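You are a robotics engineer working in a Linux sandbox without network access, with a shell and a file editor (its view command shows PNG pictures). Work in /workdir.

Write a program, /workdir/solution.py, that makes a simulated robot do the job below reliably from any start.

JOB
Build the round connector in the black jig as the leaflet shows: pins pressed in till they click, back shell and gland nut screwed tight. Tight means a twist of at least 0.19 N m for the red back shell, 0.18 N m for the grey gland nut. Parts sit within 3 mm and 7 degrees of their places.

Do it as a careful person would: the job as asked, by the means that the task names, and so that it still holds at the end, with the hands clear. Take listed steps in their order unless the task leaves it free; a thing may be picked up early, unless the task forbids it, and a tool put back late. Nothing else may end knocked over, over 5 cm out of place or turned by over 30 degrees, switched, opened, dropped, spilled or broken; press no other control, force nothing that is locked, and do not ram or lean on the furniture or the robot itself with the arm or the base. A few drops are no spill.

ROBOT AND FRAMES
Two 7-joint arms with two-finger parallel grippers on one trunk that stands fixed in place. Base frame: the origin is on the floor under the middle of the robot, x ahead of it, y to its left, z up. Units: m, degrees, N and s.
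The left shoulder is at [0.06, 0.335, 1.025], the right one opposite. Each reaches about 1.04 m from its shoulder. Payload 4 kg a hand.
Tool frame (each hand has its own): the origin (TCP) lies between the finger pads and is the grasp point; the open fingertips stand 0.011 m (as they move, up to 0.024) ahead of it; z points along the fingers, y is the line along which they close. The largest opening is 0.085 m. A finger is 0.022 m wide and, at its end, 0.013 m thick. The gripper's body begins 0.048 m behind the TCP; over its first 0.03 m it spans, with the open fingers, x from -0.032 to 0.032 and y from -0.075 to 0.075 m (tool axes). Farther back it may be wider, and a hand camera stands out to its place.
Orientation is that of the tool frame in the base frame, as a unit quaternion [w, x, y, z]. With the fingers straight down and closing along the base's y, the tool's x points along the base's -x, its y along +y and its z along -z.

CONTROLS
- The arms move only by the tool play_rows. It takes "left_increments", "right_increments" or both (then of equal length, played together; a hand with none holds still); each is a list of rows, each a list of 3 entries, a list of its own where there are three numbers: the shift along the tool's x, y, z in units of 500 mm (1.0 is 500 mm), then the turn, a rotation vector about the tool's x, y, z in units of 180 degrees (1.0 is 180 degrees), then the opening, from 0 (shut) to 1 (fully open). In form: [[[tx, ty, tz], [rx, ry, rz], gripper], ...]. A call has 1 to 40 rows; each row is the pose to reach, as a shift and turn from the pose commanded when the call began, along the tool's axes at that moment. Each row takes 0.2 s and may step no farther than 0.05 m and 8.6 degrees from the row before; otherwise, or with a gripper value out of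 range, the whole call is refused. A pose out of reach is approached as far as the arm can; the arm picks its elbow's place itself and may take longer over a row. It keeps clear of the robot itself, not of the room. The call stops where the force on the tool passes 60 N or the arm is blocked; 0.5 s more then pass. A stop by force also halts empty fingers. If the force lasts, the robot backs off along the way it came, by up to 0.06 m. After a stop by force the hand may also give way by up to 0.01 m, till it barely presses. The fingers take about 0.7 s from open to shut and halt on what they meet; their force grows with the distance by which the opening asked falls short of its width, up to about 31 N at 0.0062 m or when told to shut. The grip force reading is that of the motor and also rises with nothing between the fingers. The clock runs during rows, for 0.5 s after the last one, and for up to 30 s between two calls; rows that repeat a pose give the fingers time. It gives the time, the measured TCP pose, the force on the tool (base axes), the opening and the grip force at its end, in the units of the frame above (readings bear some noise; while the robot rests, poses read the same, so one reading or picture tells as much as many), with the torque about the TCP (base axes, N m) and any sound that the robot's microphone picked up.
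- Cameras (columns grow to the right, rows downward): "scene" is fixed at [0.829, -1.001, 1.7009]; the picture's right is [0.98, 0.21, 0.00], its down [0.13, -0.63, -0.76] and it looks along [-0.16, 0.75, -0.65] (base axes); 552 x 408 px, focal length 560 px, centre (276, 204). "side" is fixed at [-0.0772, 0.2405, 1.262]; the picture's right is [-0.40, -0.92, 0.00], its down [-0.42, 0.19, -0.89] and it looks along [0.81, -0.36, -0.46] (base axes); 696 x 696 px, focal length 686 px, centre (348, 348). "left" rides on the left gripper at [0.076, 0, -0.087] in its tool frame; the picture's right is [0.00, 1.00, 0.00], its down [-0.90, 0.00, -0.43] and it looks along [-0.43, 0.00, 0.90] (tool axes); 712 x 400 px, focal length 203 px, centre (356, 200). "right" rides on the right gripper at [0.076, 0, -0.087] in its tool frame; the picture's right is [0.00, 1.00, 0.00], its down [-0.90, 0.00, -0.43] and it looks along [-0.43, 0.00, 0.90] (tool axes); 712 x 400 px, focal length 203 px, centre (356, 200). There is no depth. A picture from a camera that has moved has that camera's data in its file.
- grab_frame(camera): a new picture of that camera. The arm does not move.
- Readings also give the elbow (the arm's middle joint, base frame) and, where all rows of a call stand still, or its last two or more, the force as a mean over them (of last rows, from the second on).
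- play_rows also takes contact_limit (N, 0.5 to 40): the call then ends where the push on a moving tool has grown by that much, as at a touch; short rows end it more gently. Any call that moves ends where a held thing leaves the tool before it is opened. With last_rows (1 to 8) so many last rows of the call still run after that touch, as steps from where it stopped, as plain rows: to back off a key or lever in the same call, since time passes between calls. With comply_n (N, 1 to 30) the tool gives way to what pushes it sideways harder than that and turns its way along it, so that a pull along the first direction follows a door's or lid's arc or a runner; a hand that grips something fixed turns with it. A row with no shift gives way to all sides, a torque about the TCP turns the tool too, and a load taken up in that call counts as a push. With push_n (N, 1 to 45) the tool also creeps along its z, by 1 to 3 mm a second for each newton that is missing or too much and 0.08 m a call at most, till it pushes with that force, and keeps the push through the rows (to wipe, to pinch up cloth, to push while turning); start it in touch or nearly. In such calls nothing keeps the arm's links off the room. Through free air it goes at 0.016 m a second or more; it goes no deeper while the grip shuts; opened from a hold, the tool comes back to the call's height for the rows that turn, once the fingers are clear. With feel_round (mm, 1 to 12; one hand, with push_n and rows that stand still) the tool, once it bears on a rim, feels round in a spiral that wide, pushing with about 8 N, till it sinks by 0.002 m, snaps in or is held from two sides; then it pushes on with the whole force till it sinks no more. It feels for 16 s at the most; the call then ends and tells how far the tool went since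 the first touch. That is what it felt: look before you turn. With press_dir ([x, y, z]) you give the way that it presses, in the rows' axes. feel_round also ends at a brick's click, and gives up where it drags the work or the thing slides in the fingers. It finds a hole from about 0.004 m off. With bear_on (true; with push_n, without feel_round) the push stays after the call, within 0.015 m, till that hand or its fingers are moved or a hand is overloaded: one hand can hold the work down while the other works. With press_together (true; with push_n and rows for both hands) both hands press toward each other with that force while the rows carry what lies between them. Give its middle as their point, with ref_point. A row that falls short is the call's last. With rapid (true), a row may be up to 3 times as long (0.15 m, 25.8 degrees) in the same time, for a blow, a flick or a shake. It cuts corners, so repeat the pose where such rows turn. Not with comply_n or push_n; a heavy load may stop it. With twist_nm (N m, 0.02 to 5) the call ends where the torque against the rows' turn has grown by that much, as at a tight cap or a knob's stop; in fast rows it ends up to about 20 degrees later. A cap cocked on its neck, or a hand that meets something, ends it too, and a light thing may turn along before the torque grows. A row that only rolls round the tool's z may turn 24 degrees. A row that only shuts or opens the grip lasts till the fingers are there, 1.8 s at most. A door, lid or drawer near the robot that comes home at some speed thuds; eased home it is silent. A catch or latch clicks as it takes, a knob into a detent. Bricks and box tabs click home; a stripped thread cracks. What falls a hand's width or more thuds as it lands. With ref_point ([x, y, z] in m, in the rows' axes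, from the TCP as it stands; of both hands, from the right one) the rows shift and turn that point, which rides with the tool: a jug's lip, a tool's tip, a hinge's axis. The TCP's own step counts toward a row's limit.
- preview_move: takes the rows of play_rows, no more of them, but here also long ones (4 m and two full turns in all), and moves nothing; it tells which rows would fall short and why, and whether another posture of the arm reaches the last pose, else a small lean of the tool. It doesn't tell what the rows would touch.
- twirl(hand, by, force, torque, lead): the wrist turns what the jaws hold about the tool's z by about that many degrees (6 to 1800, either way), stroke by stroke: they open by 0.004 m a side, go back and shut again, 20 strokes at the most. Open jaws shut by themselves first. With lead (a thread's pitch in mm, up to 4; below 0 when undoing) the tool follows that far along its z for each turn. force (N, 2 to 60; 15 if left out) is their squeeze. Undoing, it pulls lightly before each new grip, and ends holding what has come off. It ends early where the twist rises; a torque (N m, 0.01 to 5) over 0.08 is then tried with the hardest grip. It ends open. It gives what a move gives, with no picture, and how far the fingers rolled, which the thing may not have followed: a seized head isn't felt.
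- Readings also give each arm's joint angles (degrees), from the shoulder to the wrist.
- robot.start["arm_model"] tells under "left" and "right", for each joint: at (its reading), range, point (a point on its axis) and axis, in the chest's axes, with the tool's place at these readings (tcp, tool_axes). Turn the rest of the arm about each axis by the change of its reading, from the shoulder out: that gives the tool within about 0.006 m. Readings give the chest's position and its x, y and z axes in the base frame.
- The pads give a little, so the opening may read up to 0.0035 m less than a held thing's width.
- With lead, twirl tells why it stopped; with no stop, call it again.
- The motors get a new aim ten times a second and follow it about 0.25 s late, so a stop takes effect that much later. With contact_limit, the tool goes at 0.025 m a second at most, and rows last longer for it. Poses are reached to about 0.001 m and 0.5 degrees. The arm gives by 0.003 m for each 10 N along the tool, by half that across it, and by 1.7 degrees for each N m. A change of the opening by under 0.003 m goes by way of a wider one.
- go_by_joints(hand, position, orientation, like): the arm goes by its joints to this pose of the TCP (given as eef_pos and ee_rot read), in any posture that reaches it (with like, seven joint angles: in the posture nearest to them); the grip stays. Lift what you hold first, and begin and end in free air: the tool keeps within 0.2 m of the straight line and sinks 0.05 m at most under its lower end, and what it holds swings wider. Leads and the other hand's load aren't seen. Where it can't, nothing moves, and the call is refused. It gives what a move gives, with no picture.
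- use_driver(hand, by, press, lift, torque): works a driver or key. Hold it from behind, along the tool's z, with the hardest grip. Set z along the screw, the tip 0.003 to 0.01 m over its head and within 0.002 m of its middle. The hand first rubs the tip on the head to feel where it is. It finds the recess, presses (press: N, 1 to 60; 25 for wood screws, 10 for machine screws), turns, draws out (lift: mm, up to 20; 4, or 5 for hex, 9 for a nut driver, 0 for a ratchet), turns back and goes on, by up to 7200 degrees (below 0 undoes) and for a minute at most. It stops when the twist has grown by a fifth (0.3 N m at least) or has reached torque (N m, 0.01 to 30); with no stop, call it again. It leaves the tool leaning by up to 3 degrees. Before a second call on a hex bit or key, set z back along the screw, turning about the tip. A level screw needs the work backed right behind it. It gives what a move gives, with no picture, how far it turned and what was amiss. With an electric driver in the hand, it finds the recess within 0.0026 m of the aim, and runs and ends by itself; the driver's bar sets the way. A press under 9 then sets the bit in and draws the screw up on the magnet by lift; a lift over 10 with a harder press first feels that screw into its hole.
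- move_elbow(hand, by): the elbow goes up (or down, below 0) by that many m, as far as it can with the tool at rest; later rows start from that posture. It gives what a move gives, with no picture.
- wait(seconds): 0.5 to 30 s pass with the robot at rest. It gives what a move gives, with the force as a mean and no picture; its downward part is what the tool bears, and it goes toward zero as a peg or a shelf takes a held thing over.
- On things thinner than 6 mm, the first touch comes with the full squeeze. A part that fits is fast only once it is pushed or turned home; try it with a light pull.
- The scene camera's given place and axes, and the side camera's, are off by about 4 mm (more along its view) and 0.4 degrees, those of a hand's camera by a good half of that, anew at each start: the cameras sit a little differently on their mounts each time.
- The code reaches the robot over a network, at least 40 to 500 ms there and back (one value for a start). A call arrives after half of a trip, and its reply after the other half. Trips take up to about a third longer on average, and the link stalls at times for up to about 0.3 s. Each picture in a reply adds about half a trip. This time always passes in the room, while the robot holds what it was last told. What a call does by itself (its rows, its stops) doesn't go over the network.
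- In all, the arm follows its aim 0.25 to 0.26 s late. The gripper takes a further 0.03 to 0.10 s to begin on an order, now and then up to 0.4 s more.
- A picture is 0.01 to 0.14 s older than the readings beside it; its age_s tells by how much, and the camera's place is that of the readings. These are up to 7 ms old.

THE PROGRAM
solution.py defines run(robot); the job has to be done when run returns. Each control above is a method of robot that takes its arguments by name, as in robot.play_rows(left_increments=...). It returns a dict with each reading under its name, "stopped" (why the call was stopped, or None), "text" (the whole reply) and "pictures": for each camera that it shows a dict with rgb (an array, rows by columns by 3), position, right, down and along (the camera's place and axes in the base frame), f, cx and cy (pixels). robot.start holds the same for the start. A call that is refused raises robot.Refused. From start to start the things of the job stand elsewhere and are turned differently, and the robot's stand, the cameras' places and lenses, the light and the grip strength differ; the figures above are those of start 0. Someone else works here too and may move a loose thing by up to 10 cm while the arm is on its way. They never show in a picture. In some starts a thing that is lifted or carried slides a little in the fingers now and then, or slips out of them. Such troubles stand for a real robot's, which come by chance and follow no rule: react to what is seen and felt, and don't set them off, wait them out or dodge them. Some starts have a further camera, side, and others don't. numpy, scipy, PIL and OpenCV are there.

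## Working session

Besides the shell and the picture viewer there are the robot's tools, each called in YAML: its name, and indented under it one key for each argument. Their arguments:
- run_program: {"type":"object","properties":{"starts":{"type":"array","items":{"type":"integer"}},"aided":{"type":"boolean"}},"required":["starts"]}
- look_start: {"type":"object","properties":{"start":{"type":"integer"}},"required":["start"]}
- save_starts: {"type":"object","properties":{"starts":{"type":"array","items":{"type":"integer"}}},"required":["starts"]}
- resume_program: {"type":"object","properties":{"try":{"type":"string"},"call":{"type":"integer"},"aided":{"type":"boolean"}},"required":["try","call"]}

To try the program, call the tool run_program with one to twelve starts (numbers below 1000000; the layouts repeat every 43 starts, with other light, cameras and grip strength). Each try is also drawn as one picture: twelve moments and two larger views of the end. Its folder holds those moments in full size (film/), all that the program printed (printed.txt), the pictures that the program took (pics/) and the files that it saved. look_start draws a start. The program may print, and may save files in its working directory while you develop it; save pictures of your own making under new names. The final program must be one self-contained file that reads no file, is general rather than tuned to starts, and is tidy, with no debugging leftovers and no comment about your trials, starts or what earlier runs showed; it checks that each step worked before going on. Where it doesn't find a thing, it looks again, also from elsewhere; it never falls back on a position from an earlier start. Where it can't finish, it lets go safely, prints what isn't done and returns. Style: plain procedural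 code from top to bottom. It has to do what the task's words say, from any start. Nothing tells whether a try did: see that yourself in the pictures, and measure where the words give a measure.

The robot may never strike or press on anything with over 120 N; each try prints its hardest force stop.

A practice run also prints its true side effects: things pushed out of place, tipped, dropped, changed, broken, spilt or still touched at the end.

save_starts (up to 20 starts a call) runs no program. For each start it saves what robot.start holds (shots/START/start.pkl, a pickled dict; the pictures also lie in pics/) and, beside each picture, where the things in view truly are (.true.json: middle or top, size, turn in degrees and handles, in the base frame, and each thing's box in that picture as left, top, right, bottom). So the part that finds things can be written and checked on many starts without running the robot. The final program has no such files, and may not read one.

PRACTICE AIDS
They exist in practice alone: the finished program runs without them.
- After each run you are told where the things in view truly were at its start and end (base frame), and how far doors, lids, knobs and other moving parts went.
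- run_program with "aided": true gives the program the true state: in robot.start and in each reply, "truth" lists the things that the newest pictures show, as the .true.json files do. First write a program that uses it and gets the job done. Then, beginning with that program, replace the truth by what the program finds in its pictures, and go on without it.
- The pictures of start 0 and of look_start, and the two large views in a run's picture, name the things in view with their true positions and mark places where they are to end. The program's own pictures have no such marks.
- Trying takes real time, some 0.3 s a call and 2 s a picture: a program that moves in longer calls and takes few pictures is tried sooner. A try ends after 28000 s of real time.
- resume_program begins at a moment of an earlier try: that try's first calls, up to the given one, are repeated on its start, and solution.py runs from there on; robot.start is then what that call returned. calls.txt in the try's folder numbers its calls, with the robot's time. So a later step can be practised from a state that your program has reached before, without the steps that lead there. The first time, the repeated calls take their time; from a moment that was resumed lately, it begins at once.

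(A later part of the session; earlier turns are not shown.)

```bash
cd /workdir && cat src/d_fit.py src/e_move.py
```

```text
# ---------------------------------------------------------------- measuring things by their edges

def hidden_by(kind, pose, eye, X):
    """Which of these base points that thing hides from the eye."""
    inverse = np.linalg.inv(pose)
    p, e = carry(inverse, X), carry(inverse, eye)
    d = np.where(np.abs(e - p) < 1e-6, 1e-6, e - p)
    if kind == "rack":
        a, b, h = BLOCKS[kind][0]
        first, last = np.sort([((-a, -b, 0) - p) / d, ((a, b, h - 0.001) - p) / d], axis=0)
        return np.maximum(first.max(1), 0) < last.min(1)
    nearest = -(p[:, :2] * d[:, :2]).sum(1) / ((d[:, :2] ** 2).sum(1) + 1e-12)
    hidden = np.zeros(len(X), bool)
    for r, bottom, top in BODIES[kind]:
        first, last = np.clip(np.sort([(z - p[:, 2]) / d[:, 2] for z in (bottom + 2e-4, top - 2e-4)], axis=0), 0, 1)
        closest = p + np.clip(nearest, first, last)[:, None] * d
        hidden |= (last > first) & (np.hypot(closest[:, 0], closest[:, 1]) < r - 1e-4)
    return hidden


def contour(surface, eye):
    """Edge points where the line of sight grazes a round surface."""
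    ray = eye - surface[:, :3]
    ray /= np.linalg.norm(ray, axis=1, keepdims=True)
    grazed = np.abs((ray * surface[:, 3:6]).sum(1)) < 0.04
    return np.column_stack([surface[:, :3], np.cross(ray, surface[:, 3:6]), surface[:, 6:]])[grazed]


def outline(kind, pose, view, covers=()):
    """The edges of a thing at this pose that the view shows, in the thing's frame."""
    eye = camera_pose(view)[:3, 3]
    rows, seen_from = EDGES[kind].copy(), carry(np.linalg.inv(pose), eye)
    rows[rows[:, 2] > seen_from[2], 3:6] *= -1
    if kind in SIDES:
        rows = np.vstack([rows, contour(SIDES[kind], seen_from)])
    X = carry(pose, rows[:, :3])
    shown = ~hidden_by(kind, pose, eye, X)
    for other, where in covers:
        shown &= ~hidden_by(other, where, eye, X)
    uv = project(view, X)
    for offset in ((2, 2), (2, -2), (-2, 2), (-2, -2)):
        shown &= sample(view["clear"], uv + offset) > 0.99
    spacing = 2.5 if kind.startswith("fallen") else 0.01
    return rows[shown][np.unique(np.round(uv[shown] / spacing) @ (1e6, 1), return_index=True)[1]]


def normals(view, pose, rows):
    """Pixels of edge points, and the directions in which the edges' insides lie."""
    uv = project(view, carry(pose, rows[:, :3]))
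    t = project(view, carry(pose, rows[:, :3] + 1e-4 * rows[:, 3:6])) - uv
    return uv, t[:, ::-1] * (1, -1) / (np.linalg.norm(t, axis=1, keepdims=True) + 1e-12)


def step_strength(slope, rows):
    """How well colour slopes (..., points, 3) fit the steps that these edge points expect."""
    steps = rows[:, 6:9]
    return np.where(steps.any(1), (slope * steps).sum(-1), 0.6 * np.linalg.norm(slope, axis=-1))


def trace(view, pose, rows, reach):
    """Seek each edge across its line: where it is found, its direction, its weight and its offset."""
    uv, n = normals(view, pose, rows)
    s = np.arange(-reach - 2, reach + 2.01, 0.25)
    sideways = n[:, ::-1] * (0.8, -0.8)
    profile = sum(sample(view["rgb"], uv + k * sideways + s[:, None, None] * n) for k in (-1, 0, 1)) / 3
    g = step_strength(4 * gaussian_filter1d(profile, 2.4, axis=0, order=1), rows)
    peak = (g[1:-1] > g[2:]) & (g[1:-1] >= g[:-2]) & (np.abs(s[1:-1, None]) <= reach)
    score = np.where(peak, g[1:-1] * np.exp(-0.5 * (s[1:-1, None] / reach) ** 2), 0)
    k, i = score.argmax(0) + 1, np.arange(len(rows))
    before, top, after = g[k - 1, i], g[k, i], g[k + 1, i]
    found = score.max(0) > 2
    offset = found * (s[k] + 0.125 * (before - after) / np.minimum(before - 2 * top + after, -1e-6))
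    return uv + n * offset[:, None], n, found * np.minimum(1, top / 8), offset


def match(kind, pose, views, covers=()):
    """The share of a thing's edges that lie where this pose puts them."""
    good, count = 0.0, 0
    for view in views:
        rows = outline(kind, pose, view, covers)
        if len(rows):
            _, _, weight, offset = trace(view, pose, rows, 2.0)
            good += (weight * np.exp(-0.5 * (offset / 0.7) ** 2)).sum()
        count += max(len(rows), 0.3 * len(EDGES[kind]))
    return good / count


def ring_share(pose, views):
    """The share of the green ring on the insert's top that the best view shows; a half if none faces the top."""
    shares = []
    for view in views:
        eye = carry(np.linalg.inv(pose), camera_pose(view)[:3, 3]) - 0.026 * UP
        if eye[2] > 0.5 * np.linalg.norm(eye):
            ring, face = (np.log(sample(view["rgb"], project(view, carry(pose, arc(r, .026, ANY, centre)[:, :3]))) + 4)
                          for r, centre in ((.006, HOLES[0]), (.003, (0, 0))))
            greener = (ring - np.median(face, axis=0)) @ (-1, 1, 0)
            shares.append(np.mean((greener > 0.25) & (ring[:, 1] > ring[:, 2] + 0.1)))
    return max(shares, default=0.5)


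def top_up(name, pose, views):
    """False for an insert that shows no green ring: by its edges alone it looks the same upside down."""
    return name != "insert" or ring_share(pose, views) > 0.3


def fit(kind, guess, views, spread, pivot=None, covers=(), start=None, mount=False, reaches=(4, 3, 2, 1.5, 1.5)):
    """The pose near guess whose edges fit the views best, and how well they fit.

    spread tells how far it may shift (m) and turn (degrees) in the axes of pivot.
    With mount, the place of the views' camera on its hand is fitted too.
    """
    pivot = guess if pivot is None else pivot
    inside = np.linalg.inv(pivot) @ guess
    hand = views[0]["camera"]
    scale = np.r_[spread[:3], np.radians(spread[3:]), [0.003] * 3, np.radians([0.4] * 3)]
    count = 12 if mount else 6
    v = np.zeros(12)
    if start is not None:
        offset = np.linalg.inv(pivot) @ start @ np.linalg.inv(inside)
        v[:6] = np.r_[offset[:3, 3], Rotation.from_matrix(offset[:3, :3]).as_rotvec()] / scale[:6]

    def place(v):
        return nudged(pivot, v[:6] * scale[:6]) @ inside

    def misses(v, seen):
        pose, seat = place(v), v[6:] * scale[6:] if mount else None
        return np.concatenate([((project(view, carry(pose, X), seat) - uv) * n).sum(1) for view, X, uv, n, _ in seen])

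    for reach in reaches:
        shown = [(view, outline(kind, place(v), view, covers)) for view in views]
        seen = [(view, rows[:, :3]) + trace(view, place(v), rows, reach)[:3] for view, rows in shown if len(rows)]
        if not seen:
            return guess, 0.0
        weight = np.concatenate([entry[4] for entry in seen])
        for repeat in range(4):
            miss = misses(v, seen)
            J = np.column_stack([(misses(v + 0.01 * e, seen) - miss) / 0.01 for e in np.eye(12)[:count]])
            w = weight / (1 + (miss / max(0.4, reach / (2 + repeat))) ** 2)
            v[:count] -= np.linalg.solve(J.T @ (J * w[:, None]) + np.eye(count), J.T @ (w * miss) + v[:count])
        if mount:
            S["mount"][hand] = v[6:] * scale[6:]
    return place(v), match(kind, place(v), views, covers)


def slopes(view, blur):
    """The picture's slopes along its rows and its columns."""
    if ("slopes", blur) not in view:
        soft = cv2.GaussianBlur(view["rgb"], (0, 0), blur)
        view["slopes", blur] = [cv2.Sobel(soft, -1, 1 - k, k) * blur / 8 for k in (0, 1)]
    return view["slopes", blur]


def scan(kind, poses, shifts, views, covers=(), blur=1.0):
    """For each pose the shift at which the pictures' slopes fit its edges best, best first."""
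    found = []
    for pose in poses:
        score = np.zeros(len(shifts))
        for view in views:
            rows = outline(kind, pose, view, covers)
            if len(rows):
                n = normals(view, pose, rows)[1]
                uv = project(view, carry(pose, rows[:, :3]) + shifts[:, None])
                slope = sum(sample(image, uv) * n[:, k, None] for k, image in enumerate(slopes(view, blur)))
                score += np.tanh(step_strength(slope, rows) / 10).mean(1)
        if score.any():
            found.append((score.max(), shifted(pose, shifts[score.argmax()])))
    return [pose for _, pose in sorted(found, key=lambda entry: -entry[0])]


STANDING = (0.01, 0.01, 1e-5, 0.01, 0.01, 10)


def measure(kind, guess, views, span=0.006, any_yaw=False, spread=STANDING, covers=()):
    """The pose of an upright thing that stands within span of guess, and how well it fits."""
    steps = np.arange(-span, span + 1e-6, 0.001)
    yaws = np.arange(0, PERIOD.get(kind, 1), 4) if any_yaw else [0]
    starts = []
    for pose in scan(kind, [guess @ upright((0, 0, 0), yaw) for yaw in yaws], box_corners(steps, steps, [0]),
                     views[-1:], covers):
        if len(starts) < 5 and all(abs(wrap(heading(pose) - heading(other))) > 30 for other in starts):
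            starts.append(pose)
    if kind not in PERIOD:
        spread = spread[:5] + (0.01,)
    fits = [fit(kind, pose, views, spread, covers=covers) for pose in starts]
    return max(fits, key=lambda entry: entry[1], default=(guess, 0.0))

# ---------------------------------------------------------------- the robot's controls

def ask(control, **arguments):
    try:
        reply = getattr(S["robot"], control)(**arguments)
    except S["robot"].Refused as refusal:
        raise Trouble("the robot refused: %s" % refusal)
    if "left_eef_pos" in reply:
        S["now"] = reply
    S["heard"] += str(reply.get("heard", ""))
    return reply


def tool(hand):
    w, x, y, z = S["now"][hand + "_ee_rot"]
    return frame(S["now"][hand + "_eef_pos"], Rotation.from_quat([x, y, z, w]).as_matrix())


def snap(camera):
    return make_view(camera, ask("grab_frame", camera=camera)["pictures"][camera], S["now"])


def offset(A, B):
    """The shift (m) and the turn (degrees) that lead from A to B, in A's axes."""
    D = np.linalg.inv(A) @ B
    return D[:3, 3], Rotation.from_matrix(D[:3, :3]).as_rotvec(degrees=True)


def between(A, B, stride):
    shift, rotation = offset(A, B)
    n = int(max(np.linalg.norm(shift) / stride, np.linalg.norm(rotation) / 8.4)) + 1
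    return [nudged(A, np.r_[shift, np.radians(rotation)] * k / n) for k in range(1, n + 1)]


def row(hand, shift, rotation):
    return [(shift / 0.5).tolist(), (rotation / 180).tolist(), S["opening"][hand] / FULL_OPENING]


def glide(hand, poses, stride=0.048, rest=0, **options):
    """Lead the tool straight from pose to pose. Returns why it stopped, or None."""
    while poses:
        here = tool(hand)
        poses = [T for A, B in zip([here] + poses, poses) for T in between(A, B, stride)]
        moves = [offset(here, T) for T in poses]
        n = 1
        while n < min(len(moves), 40 - rest) and np.linalg.norm(moves[n][1] - moves[n - 1][1]) < 8.5:
            n += 1
        poses = poses[n:]
        rows = [row(hand, *move) for move in moves[:n]]
        rows += rows[-1:] * (0 if poses else rest)
        stopped = ask("play_rows", **{hand + "_increments": rows}, **options)["stopped"]
        if stopped:
            return stopped
    return None


def stay(hand, count, **options):
    return ask("play_rows", **{hand + "_increments": [row(hand, np.zeros(3), np.zeros(3))] * count}, **options)


def set_opening(hand, width):
    """Open or shut the fingers; returns the opening that they reach."""
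    S["opening"][hand] = float(np.clip(width, 0, FULL_OPENING))
    return stay(hand, 2)[hand + "_width"]


def settle(hand, T, within=0.0004, point=(0, 0, 0)):
    """Correct the tool's pose until this point of it is where T puts it."""
    for _ in range(4):
        here = tool(hand)
        miss = np.linalg.norm(carry(here, np.array(point)) - carry(T, np.array(point)))
        if miss < within and np.linalg.norm(offset(here, T)[1]) < 1000 * within:
            break
        glide(hand, [T], stride=0.02, rest=1)


# ---------------------------------------------------------------- reach and room

UPPER_ARM, FOREARM, WRIST = 0.421, 0.315, 0.3095  # the last from the middle of the wrist to the TCP
NEAREST, FARTHEST = 0.262, 0.730  # of the wrist from the shoulder
SIDE = {"left": 1, "right": -1}


def shoulder(hand):
    return np.array(S["now"]["chest position"]) + (0.06, 0.335 * SIDE[hand], 0)


def arm_line(hand, T):
    return T[:3, 3] - WRIST * T[:3, 2] - shoulder(hand)


def wrist_roll(hand, T):
    """How far the tool's yaw is from the middle of the wrist's range."""
    return wrap(heading(T) - bearing(arm_line(hand, T)) - 168 * SIDE[hand])


def strain(hand, T):
    """0 for an easy pose, more near the arm's limits, infinite beyond them. The elbow is taken to be up."""
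    d = arm_line(hand, T)
    length = np.linalg.norm(d)
    if not NEAREST - 0.001 < length < FARTHEST + 0.001:
        return np.inf
    dip = np.arccos((FOREARM ** 2 + length ** 2 - UPPER_ARM ** 2) / (2 * FOREARM * length)) - np.arcsin(d[2] / length)
    R = (turn("z", bearing(d)) @ turn("y", np.degrees(dip) + 90)).T @ T[:3, :3]
    swing, bend, roll = Rotation.from_matrix(R).as_euler("ZYZ", degrees=True)
    loads = np.array([(length - 0.69) / (FARTHEST - 0.69 + 0.001), (0.33 - length) / (0.33 - NEAREST + 0.001),
                      (abs(wrap(roll + 168 * SIDE[hand])) - 100) / 50, (abs(swing) - 80) / 40, (bend - 100) / 14, (22 - bend) / 12])
    return np.inf if loads.max() > 1 else float((np.maximum(loads, 0) ** 2).sum())


def within_reach(hand, T):
    """T moved level toward or away from the shoulder as far as the arm needs."""
    d = arm_line(hand, T)
    length = np.clip(np.linalg.norm(d), NEAREST, FARTHEST)
    return shifted(T, along(bearing(d)) * (np.sqrt(max(length ** 2 - d[2] ** 2, 0)) - np.hypot(d[0], d[1])))


def hand_balls(hand, T, width):
    """Balls (x, y, z, radius) that fill the hand and the forearm."""
    tip, y = fingertip(width), width / 2
    balls = [(0, 0, -0.11, 0.042), (0.082, 0, -0.096, 0.021), (0.057, -0.015, -0.151, 0.03), (0.057, 0.04, -0.151, 0.03)]
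    balls += [(0, 0, -z, 0.048) for z in (0.16, 0.21, 0.26, WRIST)]
    for s in (1, -1):
        balls += [(x, s * (y + 0.007), tip - z, 0.008) for x in (-0.004, 0.004) for z in (0.007, 0.018, 0.030)]
        balls += [(0, s * (y + 0.017), tip - 0.052, 0.019), (0, s * (0.046 + 0.2 * y), -0.075, 0.021), (0, s * 0.02, -0.068, 0.022)]
    balls = np.array(balls)
    balls[:, :3] = carry(T, balls[:, :3])
    d = arm_line(hand, T)
    forearm = [np.r_[shoulder(hand) + d * (1 - back / np.linalg.norm(d)), 0.05] for back in (0.08, 0.16)]
    return np.vstack([balls, forearm])


def part_balls(name, pose):
    """Balls that fill a part."""
    balls = []
    for r, bottom, top in BODIES[kind_of(name)]:
        r = 0.04 if name == "shell" and bottom else r
        size = min(r, (top - bottom) / 2, 0.008)
        for z in (bottom + size, top - size):
            balls += [np.r_[(r - size) * along(a) + z * UP, size + 0.001] for a in range(0, 360, 45)]
    balls = np.array(balls)
    balls[:, :3] = carry(pose, balls[:, :3])
    return balls


def wall_gap(X, leaflet):
    """How far these points are in front of the wall behind the bench and the leaflet, with a margin for its fittings."""
    bench, half = S["outline"]
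    k = int(abs(leaflet[:3, 1] @ bench[:3, 1]) > 0.7)
    normal = bench[:3, k] * np.sign(leaflet[:3, 1] @ bench[:3, k])
    return max(bench[:3, 3] @ normal + half[k], leaflet[:3, 3] @ normal + 0.13) - 0.045 - X @ normal


def gaps(X, skip=()):
    """How far these points are from the nearest thing on the bench."""
    found = [np.ones(X.shape[:-1])]
    for name, pose in S["things"].items():
        if name in skip:
            continue
        x, y, z = np.moveaxis(carry(np.linalg.inv(pose), X), -1, 0)
        if name == "leaflet":
            found += [np.max([np.abs(x) - 0.212, 0.5 * z - 0.866 * (y + 0.098), z - 0.266], axis=0), wall_gap(X, pose)]
        outside = [(np.abs(x) - a, np.abs(y) - b, -0.01 - z, z - h) for a, b, h in BLOCKS.get(name, ())]
        outside += [(np.hypot(x, y) - r, bottom - z, z - top) for r, bottom, top in BODIES.get(kind_of(name), ())]
        found += [np.linalg.norm(np.maximum(d, 0), axis=0) + np.minimum(np.max(d, axis=0), 0) for d in outside]
    return np.min(found, axis=0)


def room(balls, skip=()):
    """The least gap between a set of balls and the things on the bench."""
    return (gaps(balls[..., :3], skip) - balls[..., 3]).min(-1)


def room_at(hand, T, lifts=0.0):
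    """The least gap round the hand and what it holds, with the tool at T or that much higher."""
    balls, skip = hand_balls(hand, T, max(S["opening"][hand], S["now"][hand + "_width"])), ()
    if S["held"]:
        balls, skip = np.vstack([balls, part_balls(S["held"]["name"], T @ S["held"]["pose"])]), (S["held"]["name"],)
    balls = balls + np.multiply.outer(lifts, (0, 0, 1, 0))[..., None, :]
    return np.minimum(room(balls, skip), (balls[..., 2] - balls[..., 3]).min(-1) - S["bench"] + 0.005)


def crossing(hand, A, B, bow, rolled):
    """Poses from A, where the wrist has about that roll, to B. It rolls by way of the middle of its range, upright if need be."""
    turned = (wrist_roll(hand, B) - rolled - wrap(wrist_roll(hand, A) - rolled)
              + bearing(arm_line(hand, B)) - bearing(arm_line(hand, A)))
    shift, leans = B[:3, 3] - A[:3, 3], np.array([leaning(A), leaning(B)])
    for knots, turns, dips in (((0, 1), (0, 1), leans), ((0, 0.25, 0.75, 1), (0, 0, 1, 1), (leans[0], 0, 0, leans[1]))):
        rates = np.hypot(np.diff(turns) * turned, np.diff(dips)) / np.diff(knots)
        n = int(max((np.linalg.norm(shift) + np.linalg.norm(bow)) / pace(), rates.max() / 7.8)) + 1
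        way = [within_reach(hand, tool_pose(A[:3, 3] + t * shift + np.sin(np.pi * t) * bow,
                                            heading(A) + turned * np.interp(t, knots, turns), np.interp(t, knots, dips)))
               for t in np.linspace(0, 1, n + 1)]
        if np.abs(leans).max() < 10 or all(strain(hand, T) < np.inf for T in way):
            break
    return way


def pace():
    """The longest step of a row: what is held goes slowly."""
    return 0.02 if S["held"] else 0.044


def raised(hand, way, wanted):
    """A way lifted as far as it takes to keep the wanted gap, and the gap that it does keep."""
    lifts = np.r_[np.arange(0, 0.06, 0.005), np.arange(0.06, 0.25, 0.015)]
    free = np.array([np.minimum.accumulate(room_at(hand, T, lifts)[::-1])[::-1] for T in way])
    needed = lifts[(free >= np.minimum(wanted, free[:, -1:])).argmax(1)]
    run = np.r_[0, np.cumsum([apart(A, B) + 0.003 for A, B in zip(way, way[1:])])]
    needed = (needed - 1.2 * np.maximum(0, np.abs(run[:, None] - run) - 1.1 * np.diff(run).max())).max(1)
    return [within_reach(hand, shifted(T, lift * UP)) for T, lift in zip(way, needed)], min(wanted, free[:, -1].min())


def drawback(way):
    """What speaks against a way: its length and height, and how near the bench's edge a held part would end if it fell."""
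    X, held = np.array([T[:3, 3] for T in way]), S["held"]
    if not held:
        return X[:, 2].mean() + 0.2 * np.linalg.norm(np.diff(X[:, :2], axis=0), axis=1).sum()
    fall = np.array([[max(heights(kind_of(held["name"]), T @ held["pose"])[0] - S["bench"] - 0.01, 0)] for T in way])
    outward = (X - S["things"]["jig"][:3, 3]) * (1, 1, 0)
    end = X + 1.5 * fall * outward / (np.linalg.norm(outward, axis=1, keepdims=True) + 0.01)
    return 0.01 * (np.exp(-np.maximum(inside_bench(end), 0) / (fall[:, 0] + 0.012)) + 2 * fall[:, 0] + 0.015).sum()


def route(hand, goal):
    """A way to goal that keeps clear of everything known.

    So that a fall does little, a held part stays low and may come at the jig from a side where the bench is wide.
    """
    here, held, jig = tool(hand), S["held"], S["things"].get("jig", goal)
    far = apart(here, goal) > 0.03 or np.linalg.norm(offset(here, goal)[1]) > 20
    wanted = (0.011 if held else 0.016) if far else min(0.01, room_at(hand, here), room_at(hand, goal)) - 0.001
    level = (min if held else max)(here[2, 3], goal[2, 3])
    A, B = (shifted(T, min(level - T[2, 3], 0.1) * UP) for T in (here, goal))
    gates, ways = [], []
    if held and held["name"] in LOOSE and apart(goal, jig) < 0.05 < apart(here, goal):
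        gates = [shifted(B, 0.12 * along(side)) for side in range(0, 360, 30)]
    for gate in [B] + [gate for gate in gates if strain(hand, gate) < 1]:
        across = along(bearing(gate[:3, 3] - A[:3, 3]) + 90)
        for bow in (0, 0.07, -0.07, 0.035, -0.035)[:1 if apart(A, gate) < 0.08 else 5 if gate is B else 3]:
            way = crossing(hand, A, gate, bow * across, -SIDE[hand] * S["now"][hand + "_joint angles"][6])
            if gate is not B:
                way += crossing(hand, gate, B, np.zeros(3), wrist_roll(hand, gate))[1:]
            ways.append(raised(hand, way, wanted))
    way, gap = min(ways, key=lambda entry: drawback(entry[0]) - 20 * entry[1])
    if gap < min(wanted, 0, room_at(hand, here, 0.2) - 0.002):
        raise Trouble("there is no free way for the hand")
    return way + [within_reach(hand, shifted(goal, z * UP)) for z in np.arange(way[-1][2, 3] - goal[2, 3], 0, -pace())] + [goal]


def reachable(hand, goal, *further):
    """Whether there is a free way to goal, and the arm can follow it and then go on through the further poses."""
    try:
        way = route(hand, goal)
    except Trouble:
        return False
    for T in further:
        way += crossing(hand, way[-1], T, np.zeros(3), wrist_roll(hand, way[-1]))[1:]
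    rows, last = [], np.zeros(3)
    for T in way[::-(len(way) // 40 + 1)][::-1]:
        shift, rotation = offset(tool(hand), T)
        long_way = rotation * (1 - 360 / max(np.linalg.norm(rotation), 1e-6))
        last = min(rotation, long_way, key=lambda option: np.linalg.norm(option - last))
        rows.append(row(hand, shift, last))
    return "fall short" not in ask("preview_move", **{hand + "_increments": rows})["text"]


def unwind(hand):
    """Bring the arm back to its usual posture, high over the bench."""
    here = tool(hand)
    glide(hand, [within_reach(hand, shifted(here, z * UP)) for z in np.arange(0, S["bench"] + 0.35 - here[2, 3], 0.02)])
    poses = [tool_pose(shoulder(hand) + distance * along(direction) + 0.06 * UP, direction + 180)
             for distance in (0.5, 0.42, 0.34) for direction in range(-45, 46, 15)]
    for T in sorted(poses, key=lambda T: apart(T, tool(hand)) - 3 * min(room_at(hand, T), 0.15))[:6]:
        x, y, z, w = Rotation.from_matrix(T[:3, :3]).as_quat()
        try:
            ask("go_by_joints", hand=hand, position=T[:3, 3].tolist(), orientation=[w, x, y, z],
                like=[wrap(180 - heading(T)), 20, 0, 85, 0, 75, 0])
            return
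        except Trouble:
            continue


def travel(hand, goal, rest=2, within=0.006):
    """Go to goal through free air."""
    for attempt in range(3):
        if attempt == 2 or abs(S["now"][hand + "_joint angles"][4]) > 100 and S["now"][hand + "_joint angles"][5] < 0:
            unwind(hand)
        stopped = glide(hand, route(hand, goal), stride=pace() + 0.004, rest=rest)
        if stopped:
            raise Trouble("the arm was stopped on its way: " + stopped)
        if close_to(tool(hand), goal, within, 500 * within):
            return
    raise Trouble("the arm does not reach")


def close_to(A, B, distance, angle):
    shift, rotation = offset(A, B)
    return np.linalg.norm(shift) < distance and np.linalg.norm(rotation) < angle


def park(hand):
    """Take the hand up and aside."""
    roll = np.clip(wrist_roll(hand, tool(hand)), -120, 120)
    poses = [tool_pose(shoulder(hand) + 0.33 * along(side * SIDE[hand]) + 0.03 * UP, (side + 168) * SIDE[hand] + roll)
             for side in (50, 65, 80)]
    if all(np.linalg.norm(offset(tool(hand), T)[0]) > 0.03 for T in poses):
        travel(hand, max(poses, key=lambda T: min(room_at(hand, T), 0.02)), rest=0, within=0.05)


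def other(hand):
    return HANDS[hand == "left"]


def use(hand):
    """Make way for this hand, and free a shoulder that is turned the wrong way round."""
    if S["busy"] != hand:
        park(other(hand))
        S["busy"] = hand
    if S["now"][hand + "_joint angles"][1] < 0:
        unwind(hand)
```

```bash
cd /workdir && cat src/f_find.py src/g_hand.py
```

```text
# ---------------------------------------------------------------- keeping track of the things

LOOSE = ("back", "insert", "spacer", "ring", "shell", "nut", "seal")
RACKED = {"earth": 0.0, "brass 1": -0.068, "brass 2": -0.034, "brass 3": 0.034, "brass 4": 0.068}  # along the rack
IN_RACK = {"earth": 0.004, "brass": 0.007}  # height of a racked pin's foot


def covers(name, place):
    """The things near enough to hide a part of this one at that place."""
    return [(kind_of(thing), pose) for thing, pose in S["things"].items()
            if thing not in (name, "leaflet") and apart(pose, place) < (0.16 if thing == "rack" else 0.1)]


def in_rack(place):
    return (np.abs(carry(np.linalg.inv(S["things"]["rack"]), place[:3, 3])[:2]) < (0.085, 0.016)).all()


def seek(name, views, near=None, radius=0.5, yaws=(0.0,), cell=0.0025):
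    """The free spot on the bench that looks most like this thing, and its score."""
    centre = (S["outline"][0] if near is None else near)[:2, 3]
    plan = floor_plan(centre, [radius + 0.09] * 2, cell)
    X = plan["points"] + (S["bench"] + 0.005) * UP
    allowed = (inside_bench(X) > 0) & (np.linalg.norm(X[..., :2] - centre, axis=-1) < radius)
    allowed &= gaps(X, (name, "rack") if name in RACKED else (name,) + tuple(RACKED)) > 0.008
    return best_spot(plan, views, kind_of(name), allowed, yaws)


def find_rack(views):
    """The rack with its pins, by the green one in its middle."""
    for name in ("rack",) + tuple(RACKED):
        S["things"].pop(name, None)
    earth = seek("earth", views)[0]
    rack = seek("rack", views, earth, 0.004, range(0, 180, 2))[0]
    S["things"]["rack"] = rack = frame(earth[:3, 3], rack[:3, :3])
    for name, x in RACKED.items():
        S["things"][name] = rack @ frame((x, 0, IN_RACK[kind_of(name)]))


def survey(views):
    """Find everything on the bench, roughly."""
    S["outline"] = bench_outline(views)
    jig = S["things"].get("jig")
    S["things"] = {}
    S["things"]["leaflet"] = seek("leaflet", views, yaws=range(-180, 1, 3), cell=0.005)[0]
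    S["things"]["jig"] = seek("jig", views)[0] if jig is None else jig
    find_rack(views)
    for name in LOOSE:
        S["things"][name] = seek(name, views)[0]


def look_from(hand, target, roll, height, low=-0.15):
    """A hand camera's view of a point: the TCP that high above it, the point that low in the picture."""
    T = tool_pose((0, 0, 0), bearing(target - shoulder(hand)) + 168 * SIDE[hand] + roll)
    eye = (T @ CAMERA)[:3]
    ray = eye[:, 2] + low * eye[:, 1]
    poses = [within_reach(hand, shifted(T, target - eye[:, 3] + ray * (height + extra + eye[2, 3]) / ray[2]))
             for extra in (0, 0.02, 0.04, 0.07, 0.11, 0.16, 0.22)]
    poses += [within_reach(hand, shifted(poses[-1], -back * along(bearing(target - shoulder(hand))))) for back in (0.05, 0.1, 0.2, 0.3)]
    S["opening"][hand] = FULL_OPENING
    travel(hand, max(poses, key=lambda T: min(room_at(hand, T), 0.025)), within=0.05)
    return snap(hand)


def feel_height(hand):
    """The bench's height, by a light touch of the shut fingertips on the jig's rim."""
    jig = S["things"]["jig"]
    rims = [tool_pose(carry(jig, 0.04 * along(side) + (0.03 + fingertip(0)) * UP), heading(tool(hand)))
            for side in range(0, 360, 90)]
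    T = min(rims, key=lambda T: trouble_at(hand, T, 0.015, 0, ("jig",)))
    S["opening"][hand] = 0.0
    travel(hand, shifted(T, 0.015 * UP))
    if not lower(hand, shifted(T, -0.012 * UP), 3):
        raise Trouble("the jig is not where the pictures put it")
    stay(hand, 3, push_n=3)
    height = tool(hand)[2, 3] - fingertip(0) - 0.03
    rise(hand, 0.02)
    return height


def calibrate(hand):
    """Look at the jig from several sides. This fixes the camera's seat, and the first time the jig's pose too."""
    use(hand)
    first = not S["calibrated"]
    spread = (0.01, 0.01, 0.02, 0.01, 0.01, 10) if first else (1e-5, 1e-5, 1e-5, 0.01, 0.01, 0.01)
    views, reaches = [], (8, 6, 4, 3, 2, 1.5, 1.5)
    sense = 1 if wrist_roll(hand, tool(hand)) > 0 else -1
    for roll, height, low in ((120, 0.11, -0.15), (100, 0.05, 0), (10, 0.05, 0.1), (0, 0.05, -0.5), (-100, 0.05, 0))[not first:]:
        jig = S["things"]["jig"]
        views.append(look_from(hand, jig[:3, 3] + 0.03 * UP, sense * roll, height + 0.08 * len(S["built"][:1]), low))
        if first and len(views) == 1:
            jig = seek("jig", views, jig, 0.04)[0]
            jig = max((measure("jig", shifted(jig, dz * UP), views, any_yaw=True, spread=spread)
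                       for dz in (-0.01, 0, 0.01)), key=lambda entry: entry[1])[0]
        jig, quality = fit("jig", jig, views, spread, covers=covers("jig", jig), mount=len(views) > first, reaches=reaches)
        S["things"]["jig"], S["bench"] = jig, jig[2, 3]
    if first and quality > 0.6:
        S["bench"] = feel_height(hand)
        S["things"]["jig"], quality = fit("jig", shifted(jig, (S["bench"] - jig[2, 3]) * UP), views, STANDING,
                                          mount=True, reaches=reaches)
    if quality > 0.6:
        S["calibrated"].append(hand)
    else:
        S["mount"][hand] = np.zeros(6)
    return views


def look_round(hand, point, stances=((120, 0.06, 0.3), (0, 0.06, 0.3), (0, 0.06, -0.4), (-120, 0.06, 0.3))):
    """Views of a point from as many of these stances as the arm can take; unless told, close ones from all round."""
    sense, views = 1 if wrist_roll(hand, tool(hand)) > 0 else -1, []
    for roll, height, low in stances:
        try:
            views.append(look_from(hand, point, sense * roll, height, low))
        except Trouble as trouble:
            print("No view from that side:", trouble)
    return views or [snap(hand)]


def follow_rack(pin):
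    """Shift the rack with its pins to the earth pin, or turn it to the first brass pin, just measured in it."""
    rack = S["things"]["rack"]
    d = (S["things"][pin] - rack)[:3, 3] * (1, 1, 0)
    if pin == "earth":
        S["things"]["rack"] = shifted(rack, d)
    elif pin == "brass 1" and abs(np.linalg.norm(d) + RACKED[pin]) < 0.003:
        S["things"]["rack"] = upright(rack[:3, 3], bearing(-d))
    for name in set(RACKED) - set(S["built"]) - {pin}:
        S["things"][name] = S["things"]["rack"] @ np.linalg.inv(rack) @ S["things"][name]


def look_for(name, view):
    """Measure a part in this view, at its last place or near it. Tells whether it was found."""
    kind, last = kind_of(name), S["things"][name]
    for radius in (0.015, 0.13):
        spot, score = seek(name, [view], last, radius, cell=0.0015)
        S["things"][name] = spot = frame(np.r_[spot[:2, 3], last[2, 3]], last[:3, :3])
        pose, quality = measure(kind, spot, [view], any_yaw=True, covers=covers(name, spot))
        if quality > 0.5 and score > 0.25 and top_up(name, pose, [view]):
            S["things"][name] = pose
            return True
    S["things"][name] = last
    return False


def notice_moves(view):
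    """Follow loose parts that this view shows to have left their places."""
    for name in LOOSE:
        if name in S["built"] or name not in S["things"]:
            continue
        last = S["things"][name]
        uv = project(view, carry(last, EDGES[name][:, :3] * 0.85))
        if sample(view["clear"], uv).min() > 0.99 and sample(colour_maps(view)["bench"], uv).mean() > 0.7:
            spot, score = seek(name, [view], last, 0.12)
            if score > 0.5:
                S["things"][name] = frame(spot[:3, 3], last[:3, :3])

# ---------------------------------------------------------------- picking up

# The width where the fingers grip, and the height of the fingertips above the foot.
GRIPS = {"shell": (.050, .028), "insert": (.045, .016), "earth": (.011, .054), "brass": (.010, .051),
         "spacer": (.045, .0025), "back": (.059, .025), "seal": (.022, .014), "ring": (.030, .0025), "nut": (.041, .006)}
# What a part goes on, and how far its foot ends above that thing's foot.
SEATS = {"shell": ("jig", .004), "insert": ("shell", .026), "earth": ("insert", -.020), "brass": ("insert", -.017),
         "spacer": ("insert", .026), "back": ("shell", .026), "seal": ("back", .064), "ring": ("seal", .012),
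         "nut": ("ring", -.010)}
# How far above its seat a part can first touch, and where a thread begins.
ENTRY = {"shell": .022, "insert": .012, "earth": .046, "brass": .043, "spacer": .020, "back": .046,
         "seal": .012, "ring": .010, "nut": .022}
THREAD = {"back": .0063, "nut": .0045}
PRESSED = ("insert", "earth", "brass", "seal", "ring")
PIN_HOLES = {"earth": 0, "brass 1": 1, "brass 2": 2, "brass 3": 3, "brass 4": 4}
PITCH = {"back": 2.0, "nut": 1.5}  # mm
TWIST = 0.32  # N m, well over the least that counts as tight
SPARE = 0.014  # of the opening over a part's width


def seat_of(name):
    """Where a part is to end, by the measured poses of what is built."""
    base, height = SEATS[kind_of(name)]
    below = S["things"][base] if base == "jig" or base in S["built"] else seat_of(base)
    return upright(below[:3, 3], heading(below)) @ frame(HOLES[PIN_HOLES.get(name, 0)] * (name in PIN_HOLES) + height * UP)


def outward(pin):
    """The direction from the connector's middle to this pin's hole."""
    return heading(seat_of(pin)) + bearing(HOLES[PIN_HOLES[pin]])


def grasp_pose(kind, part, yaw, lean):
    """The tool's pose for a standing part; a leaning finger takes it with its lowest corner."""
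    width, low = GRIPS[kind]
    T = tool_pose((0, 0, 0), yaw, lean)
    corner = carry(part, low * UP) + along(yaw) * 0.011 * (1 - lean / 55)
    return shifted(T, corner - carry(T, np.array([-0.011, 0, fingertip(width)])))


def trouble_at(hand, T, rise, width, skip):
    """How awkward it is to come down to T from that high above it; more so where that was tried before."""
    cost = max(strain(hand, T), strain(hand, shifted(T, rise * UP)))
    for share in (0.85, 0.7, 0.55, 0.4, 0.2) if abs(leaning(T)) > 20 else ():
        cost += 0.3 * ramp(abs(wrist_roll(hand, T)), 70, 130)
        if cost < np.inf and strain(hand, within_reach(hand, tool_pose(T[:3, 3], heading(T), share * leaning(T)))) > 1.5:
            cost = np.inf
    if cost < np.inf:
        gap = min(room(hand_balls(hand, shifted(T, k * rise * UP), width), skip) for k in (0, 1))
        cost += 2 * ramp(gap, 0.022, 0.004) ** 2 + 2000 * max(0, 0.004 - gap)
        cost += 2 * sum(apart(T, tried) < 0.015 and T[:3, 0] @ tried[:3, 0] > 0.96 for tried in S["tried"])
    return cost


def roll_between(hand, A, B):
    return abs(wrist_roll(hand, A) - wrist_roll(hand, B)) / 360


def best_place(hand, name, held, start):
    """The cost and the tool's pose of the best way to seat a part that is held like this."""
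    kind = kind_of(name)
    seat, back = seat_of(name), np.linalg.inv(held)
    skip = set(S["built"]) | {name, "jig"}
    options = [(np.inf, None)]
    for yaw in range(0, 360, PERIOD.get(kind, 15)):
        T = seat @ upright((0, 0, 0), yaw) @ back
        cost = trouble_at(hand, T, ENTRY[kind] + 0.005, GRIPS[kind][0] + SPARE, skip)
        if name in RACKED:
            cost += abs(wrap(heading(T) - outward(name), 180)) / 180
        options.append((cost + roll_between(hand, start, T), T))
    return min(options, key=lambda option: option[0])


def lowest_corner(T, width):
    return carry(T, box_corners((-0.011, 0.011), [0], [fingertip(width)]))[:, 2].min()


def headroom(name, T):
    """How far the tool has to rise from T for its fingers to clear this part."""
    return heights(kind_of(name), S["things"][name])[1] - lowest_corner(T, GRIPS[kind_of(name)][0])


def ready_height(name):
    """How far above its grasp the hand takes the last look at a standing part."""
    kind = kind_of(name)
    return 0.055 if name in RACKED else height_of(kind) - GRIPS[kind][1] + 0.025


def on_bench(name, pose):
    """Whether a part at this pose reaches down to the bench."""
    return heights(kind_of(name), pose)[0] < S["bench"] + 0.0045 and apart(pose, S["things"]["jig"]) > 0.02


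def touching(name):
    """This part and the things that it lies on or in."""
    pose = S["things"][name]
    if on_bench(name, pose) or name in RACKED and pose[2, 3] < S["bench"] + 0.01:
        return [name]
    balls = part_balls(name, pose)
    return [name] + [thing for thing in S["built"] + ["jig", "rack"] if room(balls, set(S["things"]) - {thing}) < 0.002]


def grasps(hand, name, part, leans):
    """The ways to take a standing part, cheapest first."""
    kind, skip = kind_of(name), touching(name)
    options = []
    for lean in leans:
        for yaw in range(0, 360, 15 if lean < 25 else 5):
            T = grasp_pose(kind, part, yaw, lean)
            cost = trouble_at(hand, T, ready_height(name), GRIPS[kind][0] + SPARE, skip)
            if cost < np.inf and not (kind == "insert" and abs(wrap(yaw - heading(part), 180)) < 45):
                options.append((cost + lean / 25 + roll_between(hand, tool(hand), T), T))
    return sorted(options, key=lambda option: option[0])


def direct_grasp(name, part):
    """The cost and the pose of the best grasp from which the building hand can seat this part."""
    hand, kind = S["builder"], kind_of(name)
    best = (np.inf, None)
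    for cost, T in grasps(hand, name, part, (0, 8, 16) if name in RACKED else (0,)):
        if cost < best[0]:
            cost += best_place(hand, name, np.linalg.inv(T) @ part, T)[0]
            best = min(best, (cost, T), key=lambda option: option[0])
    return best


def choose_grasp(name, at_work=None):
    """Hand and pose for taking a part, and whether it has to be brought nearer first. A hand at work keeps it if it can."""
    part = S["things"][name]
    cost, T = direct_grasp(name, part)
    options = [(cost, S["builder"], T, False)]
    if (cost > 3.0 or at_work == other(S["builder"])) and name in LOOSE:
        for hand in HANDS:
            options += [(3.0 + cost + (hand != S["builder"]), hand, T, True)
                        for cost, T in grasps(hand, name, part, range(0, 61, 10))[:1]]
    cost, hand, T, fetch = min(options, key=lambda option: option[0] - 3 * (option[1] == at_work))
    if cost == np.inf:
        raise Trouble("the %s is out of reach" % name)
    return hand, T, fetch


def lower(hand, T, limit):
    """Go to T slowly, and stop at a touch. Tells whether something was touched."""
    return bool(glide(hand, [T], stride=0.005, contact_limit=limit))


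def rise(hand, height, stride=0.02):
    glide(hand, [shifted(tool(hand), height * UP)], stride=stride, rest=1)


def gripping():
    held = S["held"]
    return bool(held) and S["now"][held["hand"] + "_width"] > held["width"] - 0.004


def check_grip():
    if not gripping():
        raise Trouble("the %s slipped out of the fingers" % S["held"]["name"])


def clear_above(hand, name, T):
    """T raised until the fingers are over this part and the hand has room all round."""
    lifts = headroom(name, T) + np.arange(0.006, 0.07, 0.004)
    free = [room(hand_balls(hand, shifted(T, lift * UP), S["opening"][hand]), [name]) for lift in lifts]
    return shifted(T, lifts[np.minimum(free, 0.007).argmax()] * UP)


def reach_for(hand, name, T, opening):
    """Lower the fingers, that far open, to a part that has just been measured."""
    S["opening"][hand] = min(opening, FULL_OPENING)
    above = clear_above(hand, name, T)
    glide(hand, [shifted(above, max(0, tool(hand)[2, 3] - above[2, 3]) * UP), above], stride=0.025, rest=1)
    settle(hand, above, 0.001)
    if lower(hand, T, 5) and tool(hand)[2, 3] - T[2, 3] > 0.002:
        raise Trouble("the fingers met something beside the %s" % name)
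    settle(hand, T, 0.0005)


def grip(hand, name, width):
    """Shut the fingers on a part and lift it."""
    part = S["things"][name]
    found = set_opening(hand, 0)
    if not 0.8 * width - 0.002 < found < 1.1 * width + 0.002:
        raise Trouble("the fingers missed the %s" % name)
    back = np.linalg.inv(tool(hand))
    pads = carry(back @ part, UP * carry(np.linalg.inv(part) @ tool(hand), (fingertip(width) - 0.005) * UP)[2])
    pivot = frame(pads * (1, 0, 1), back[:3, :3] @ part[:3, :3] @ turn("z", heading(np.linalg.inv(part) @ tool(hand))))
    S["held"] = {"name": name, "hand": hand, "width": found, "pivot": pivot, "home": part,
                 "pose": shifted(back @ part, (0, -pads[1], 0)), "spread": GRIPPED if tilt_of(part) < 0.5 else LOOSELY}
    rise(hand, 0.055 if name in RACKED and tilt_of(part) < 20 else 0.02)


GRIPPED = (0.0007, 0.0003, 0.0005, 0.3, 0.7, 1.0)
LOOSELY = (0.0012, 0.0004, 0.0012, 1.0, 3.0, 2.0)
SLID = (0.0008, 0.0004, 0.006, 0.6, 2.5, 2.0)


def in_hand(view):
    """The held part's pose by this view. It may have slid down between the fingers and tipped a little."""
    held = S["held"]
    kind = kind_of(held["name"])
    guess, pivot = view["tool"] @ held["pose"], view["tool"] @ held["pivot"]
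    spin = np.r_[np.ones(5), 1.0 if kind in PERIOD else 0.001]
    pose, quality = fit(kind, guess, [view], held["spread"] * spin, pivot, reaches=(2.5, 2, 1.5))
    tipped = [pivot @ frame(R=turn("y", tip)) @ np.linalg.inv(pivot) @ guess for tip in (-4, -2, 0, 2, 4)]
    for start in scan(kind, tipped, np.outer(np.arange(-0.012, 0.0061, 0.0005), pivot[:3, 2]), [view])[:2]:
        slid, better = fit(kind, guess, [view], SLID * spin, pivot, start=start, reaches=(2.5, 2, 1.5))
        if better > quality + 0.1 and abs(offset(guess, slid)[0][2]) > 0.0015:
            pose, quality = slid, better
    return pose, quality


def look_at_held():
    held = S["held"]
    check_grip()
    view = snap(held["hand"])
    pose, quality = in_hand(view)
    held["pose"] = np.linalg.inv(view["tool"]) @ pose
    return quality


def let_go(hand, clear):
    """Open the fingers and draw them up by that much."""
    held, S["held"] = S["held"], None
    S["things"][held["name"]] = tool(hand) @ held["pose"]
    set_opening(hand, held["width"] + SPARE)
    rise(hand, clear)


def resting(kind, R):
    """The pose of a part that is turned like this and rests on a level top, its middle over the origin."""
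    pose = frame(-R @ UP * height_of(kind) / 2, R)
    return shifted(pose, -heights(kind, pose)[0] * UP)


def free_spots(hand, name, rest):
    """The tool's poses for laying the held part on the bench like rest, in easy reach: good ones, unlike each other."""
    kind, back, width = kind_of(name), rest @ np.linalg.inv(S["held"]["pose"]), S["held"]["width"]
    X = floor_plan(S["outline"][0][:2, 3], (0.5, 0.5), 0.025)["points"].reshape(-1, 3) + S["bench"] * UP
    gap = np.minimum(gaps(X + 0.005 * UP, (name,)), inside_bench(X) - 0.04) - max(width, height_of(kind)) / 2
    arm = X + (WRIST + 0.05) * UP - shoulder(S["builder"])
    lying = np.sin(np.radians(tilt_of(rest)))
    costs = (4 * ramp(gap, 0.07 + 0.05 * lying, 0.0) ** 2 + 40 * np.maximum(0, np.abs(np.linalg.norm(arm, axis=1) - 0.53) - 0.13)
             + np.linalg.norm(X - S["things"]["jig"][:3, 3], axis=1) + np.linalg.norm(X - tool(hand)[:3, 3], axis=1))
    options, least = [], 12.0
    for k in np.argsort(costs):
        if gap[k] > 0.006 and costs[k] < least + 1.5:
            for place in (upright(X[k], yaw) for yaw in range(0, 360, 20)):
                T = place @ back
                cost = (costs[k] + trouble_at(hand, T, 0.04, width + SPARE, (name,)) + roll_between(hand, tool(hand), T)
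                        + 1.5 * ((place @ rest)[:3, 2] @ along(bearing(arm[k]))) ** 2)
                options, least = options + [(cost, T)], min(least, cost)
    chosen = []
    for cost, T in sorted(options, key=lambda option: option[0]):
        if cost < least + 5 and len(chosen) < 12 and not any(close_to(T, known, 0.08, 30) for known in chosen):
            chosen.append(T)
    return chosen


def lay(hand, T, height):
    """Carry the held part to that height above this pose of the tool, and let it down until it bears."""
    name, place = S["held"]["name"], T @ S["held"]["pose"]
    travel(hand, shifted(T, height * UP))
    check_grip()
    lower(hand, shifted(T, -0.012 * UP), 3)
    let_go(hand, height_of(kind_of(name)) + 0.01)
    S["things"][name] = place


def set_down(hand, name, rest):
    """Lay the held part on a free spot of the bench."""
    for T in free_spots(hand, name, rest):
        height = 0.012 + max(0, S["bench"] - lowest_corner(T, S["held"]["width"]))
        if reachable(hand, shifted(T, height * UP)):
            S["tried"].append(T)
            return lay(hand, T, height)
    raise Trouble("there is no free spot for the %s" % name)
```

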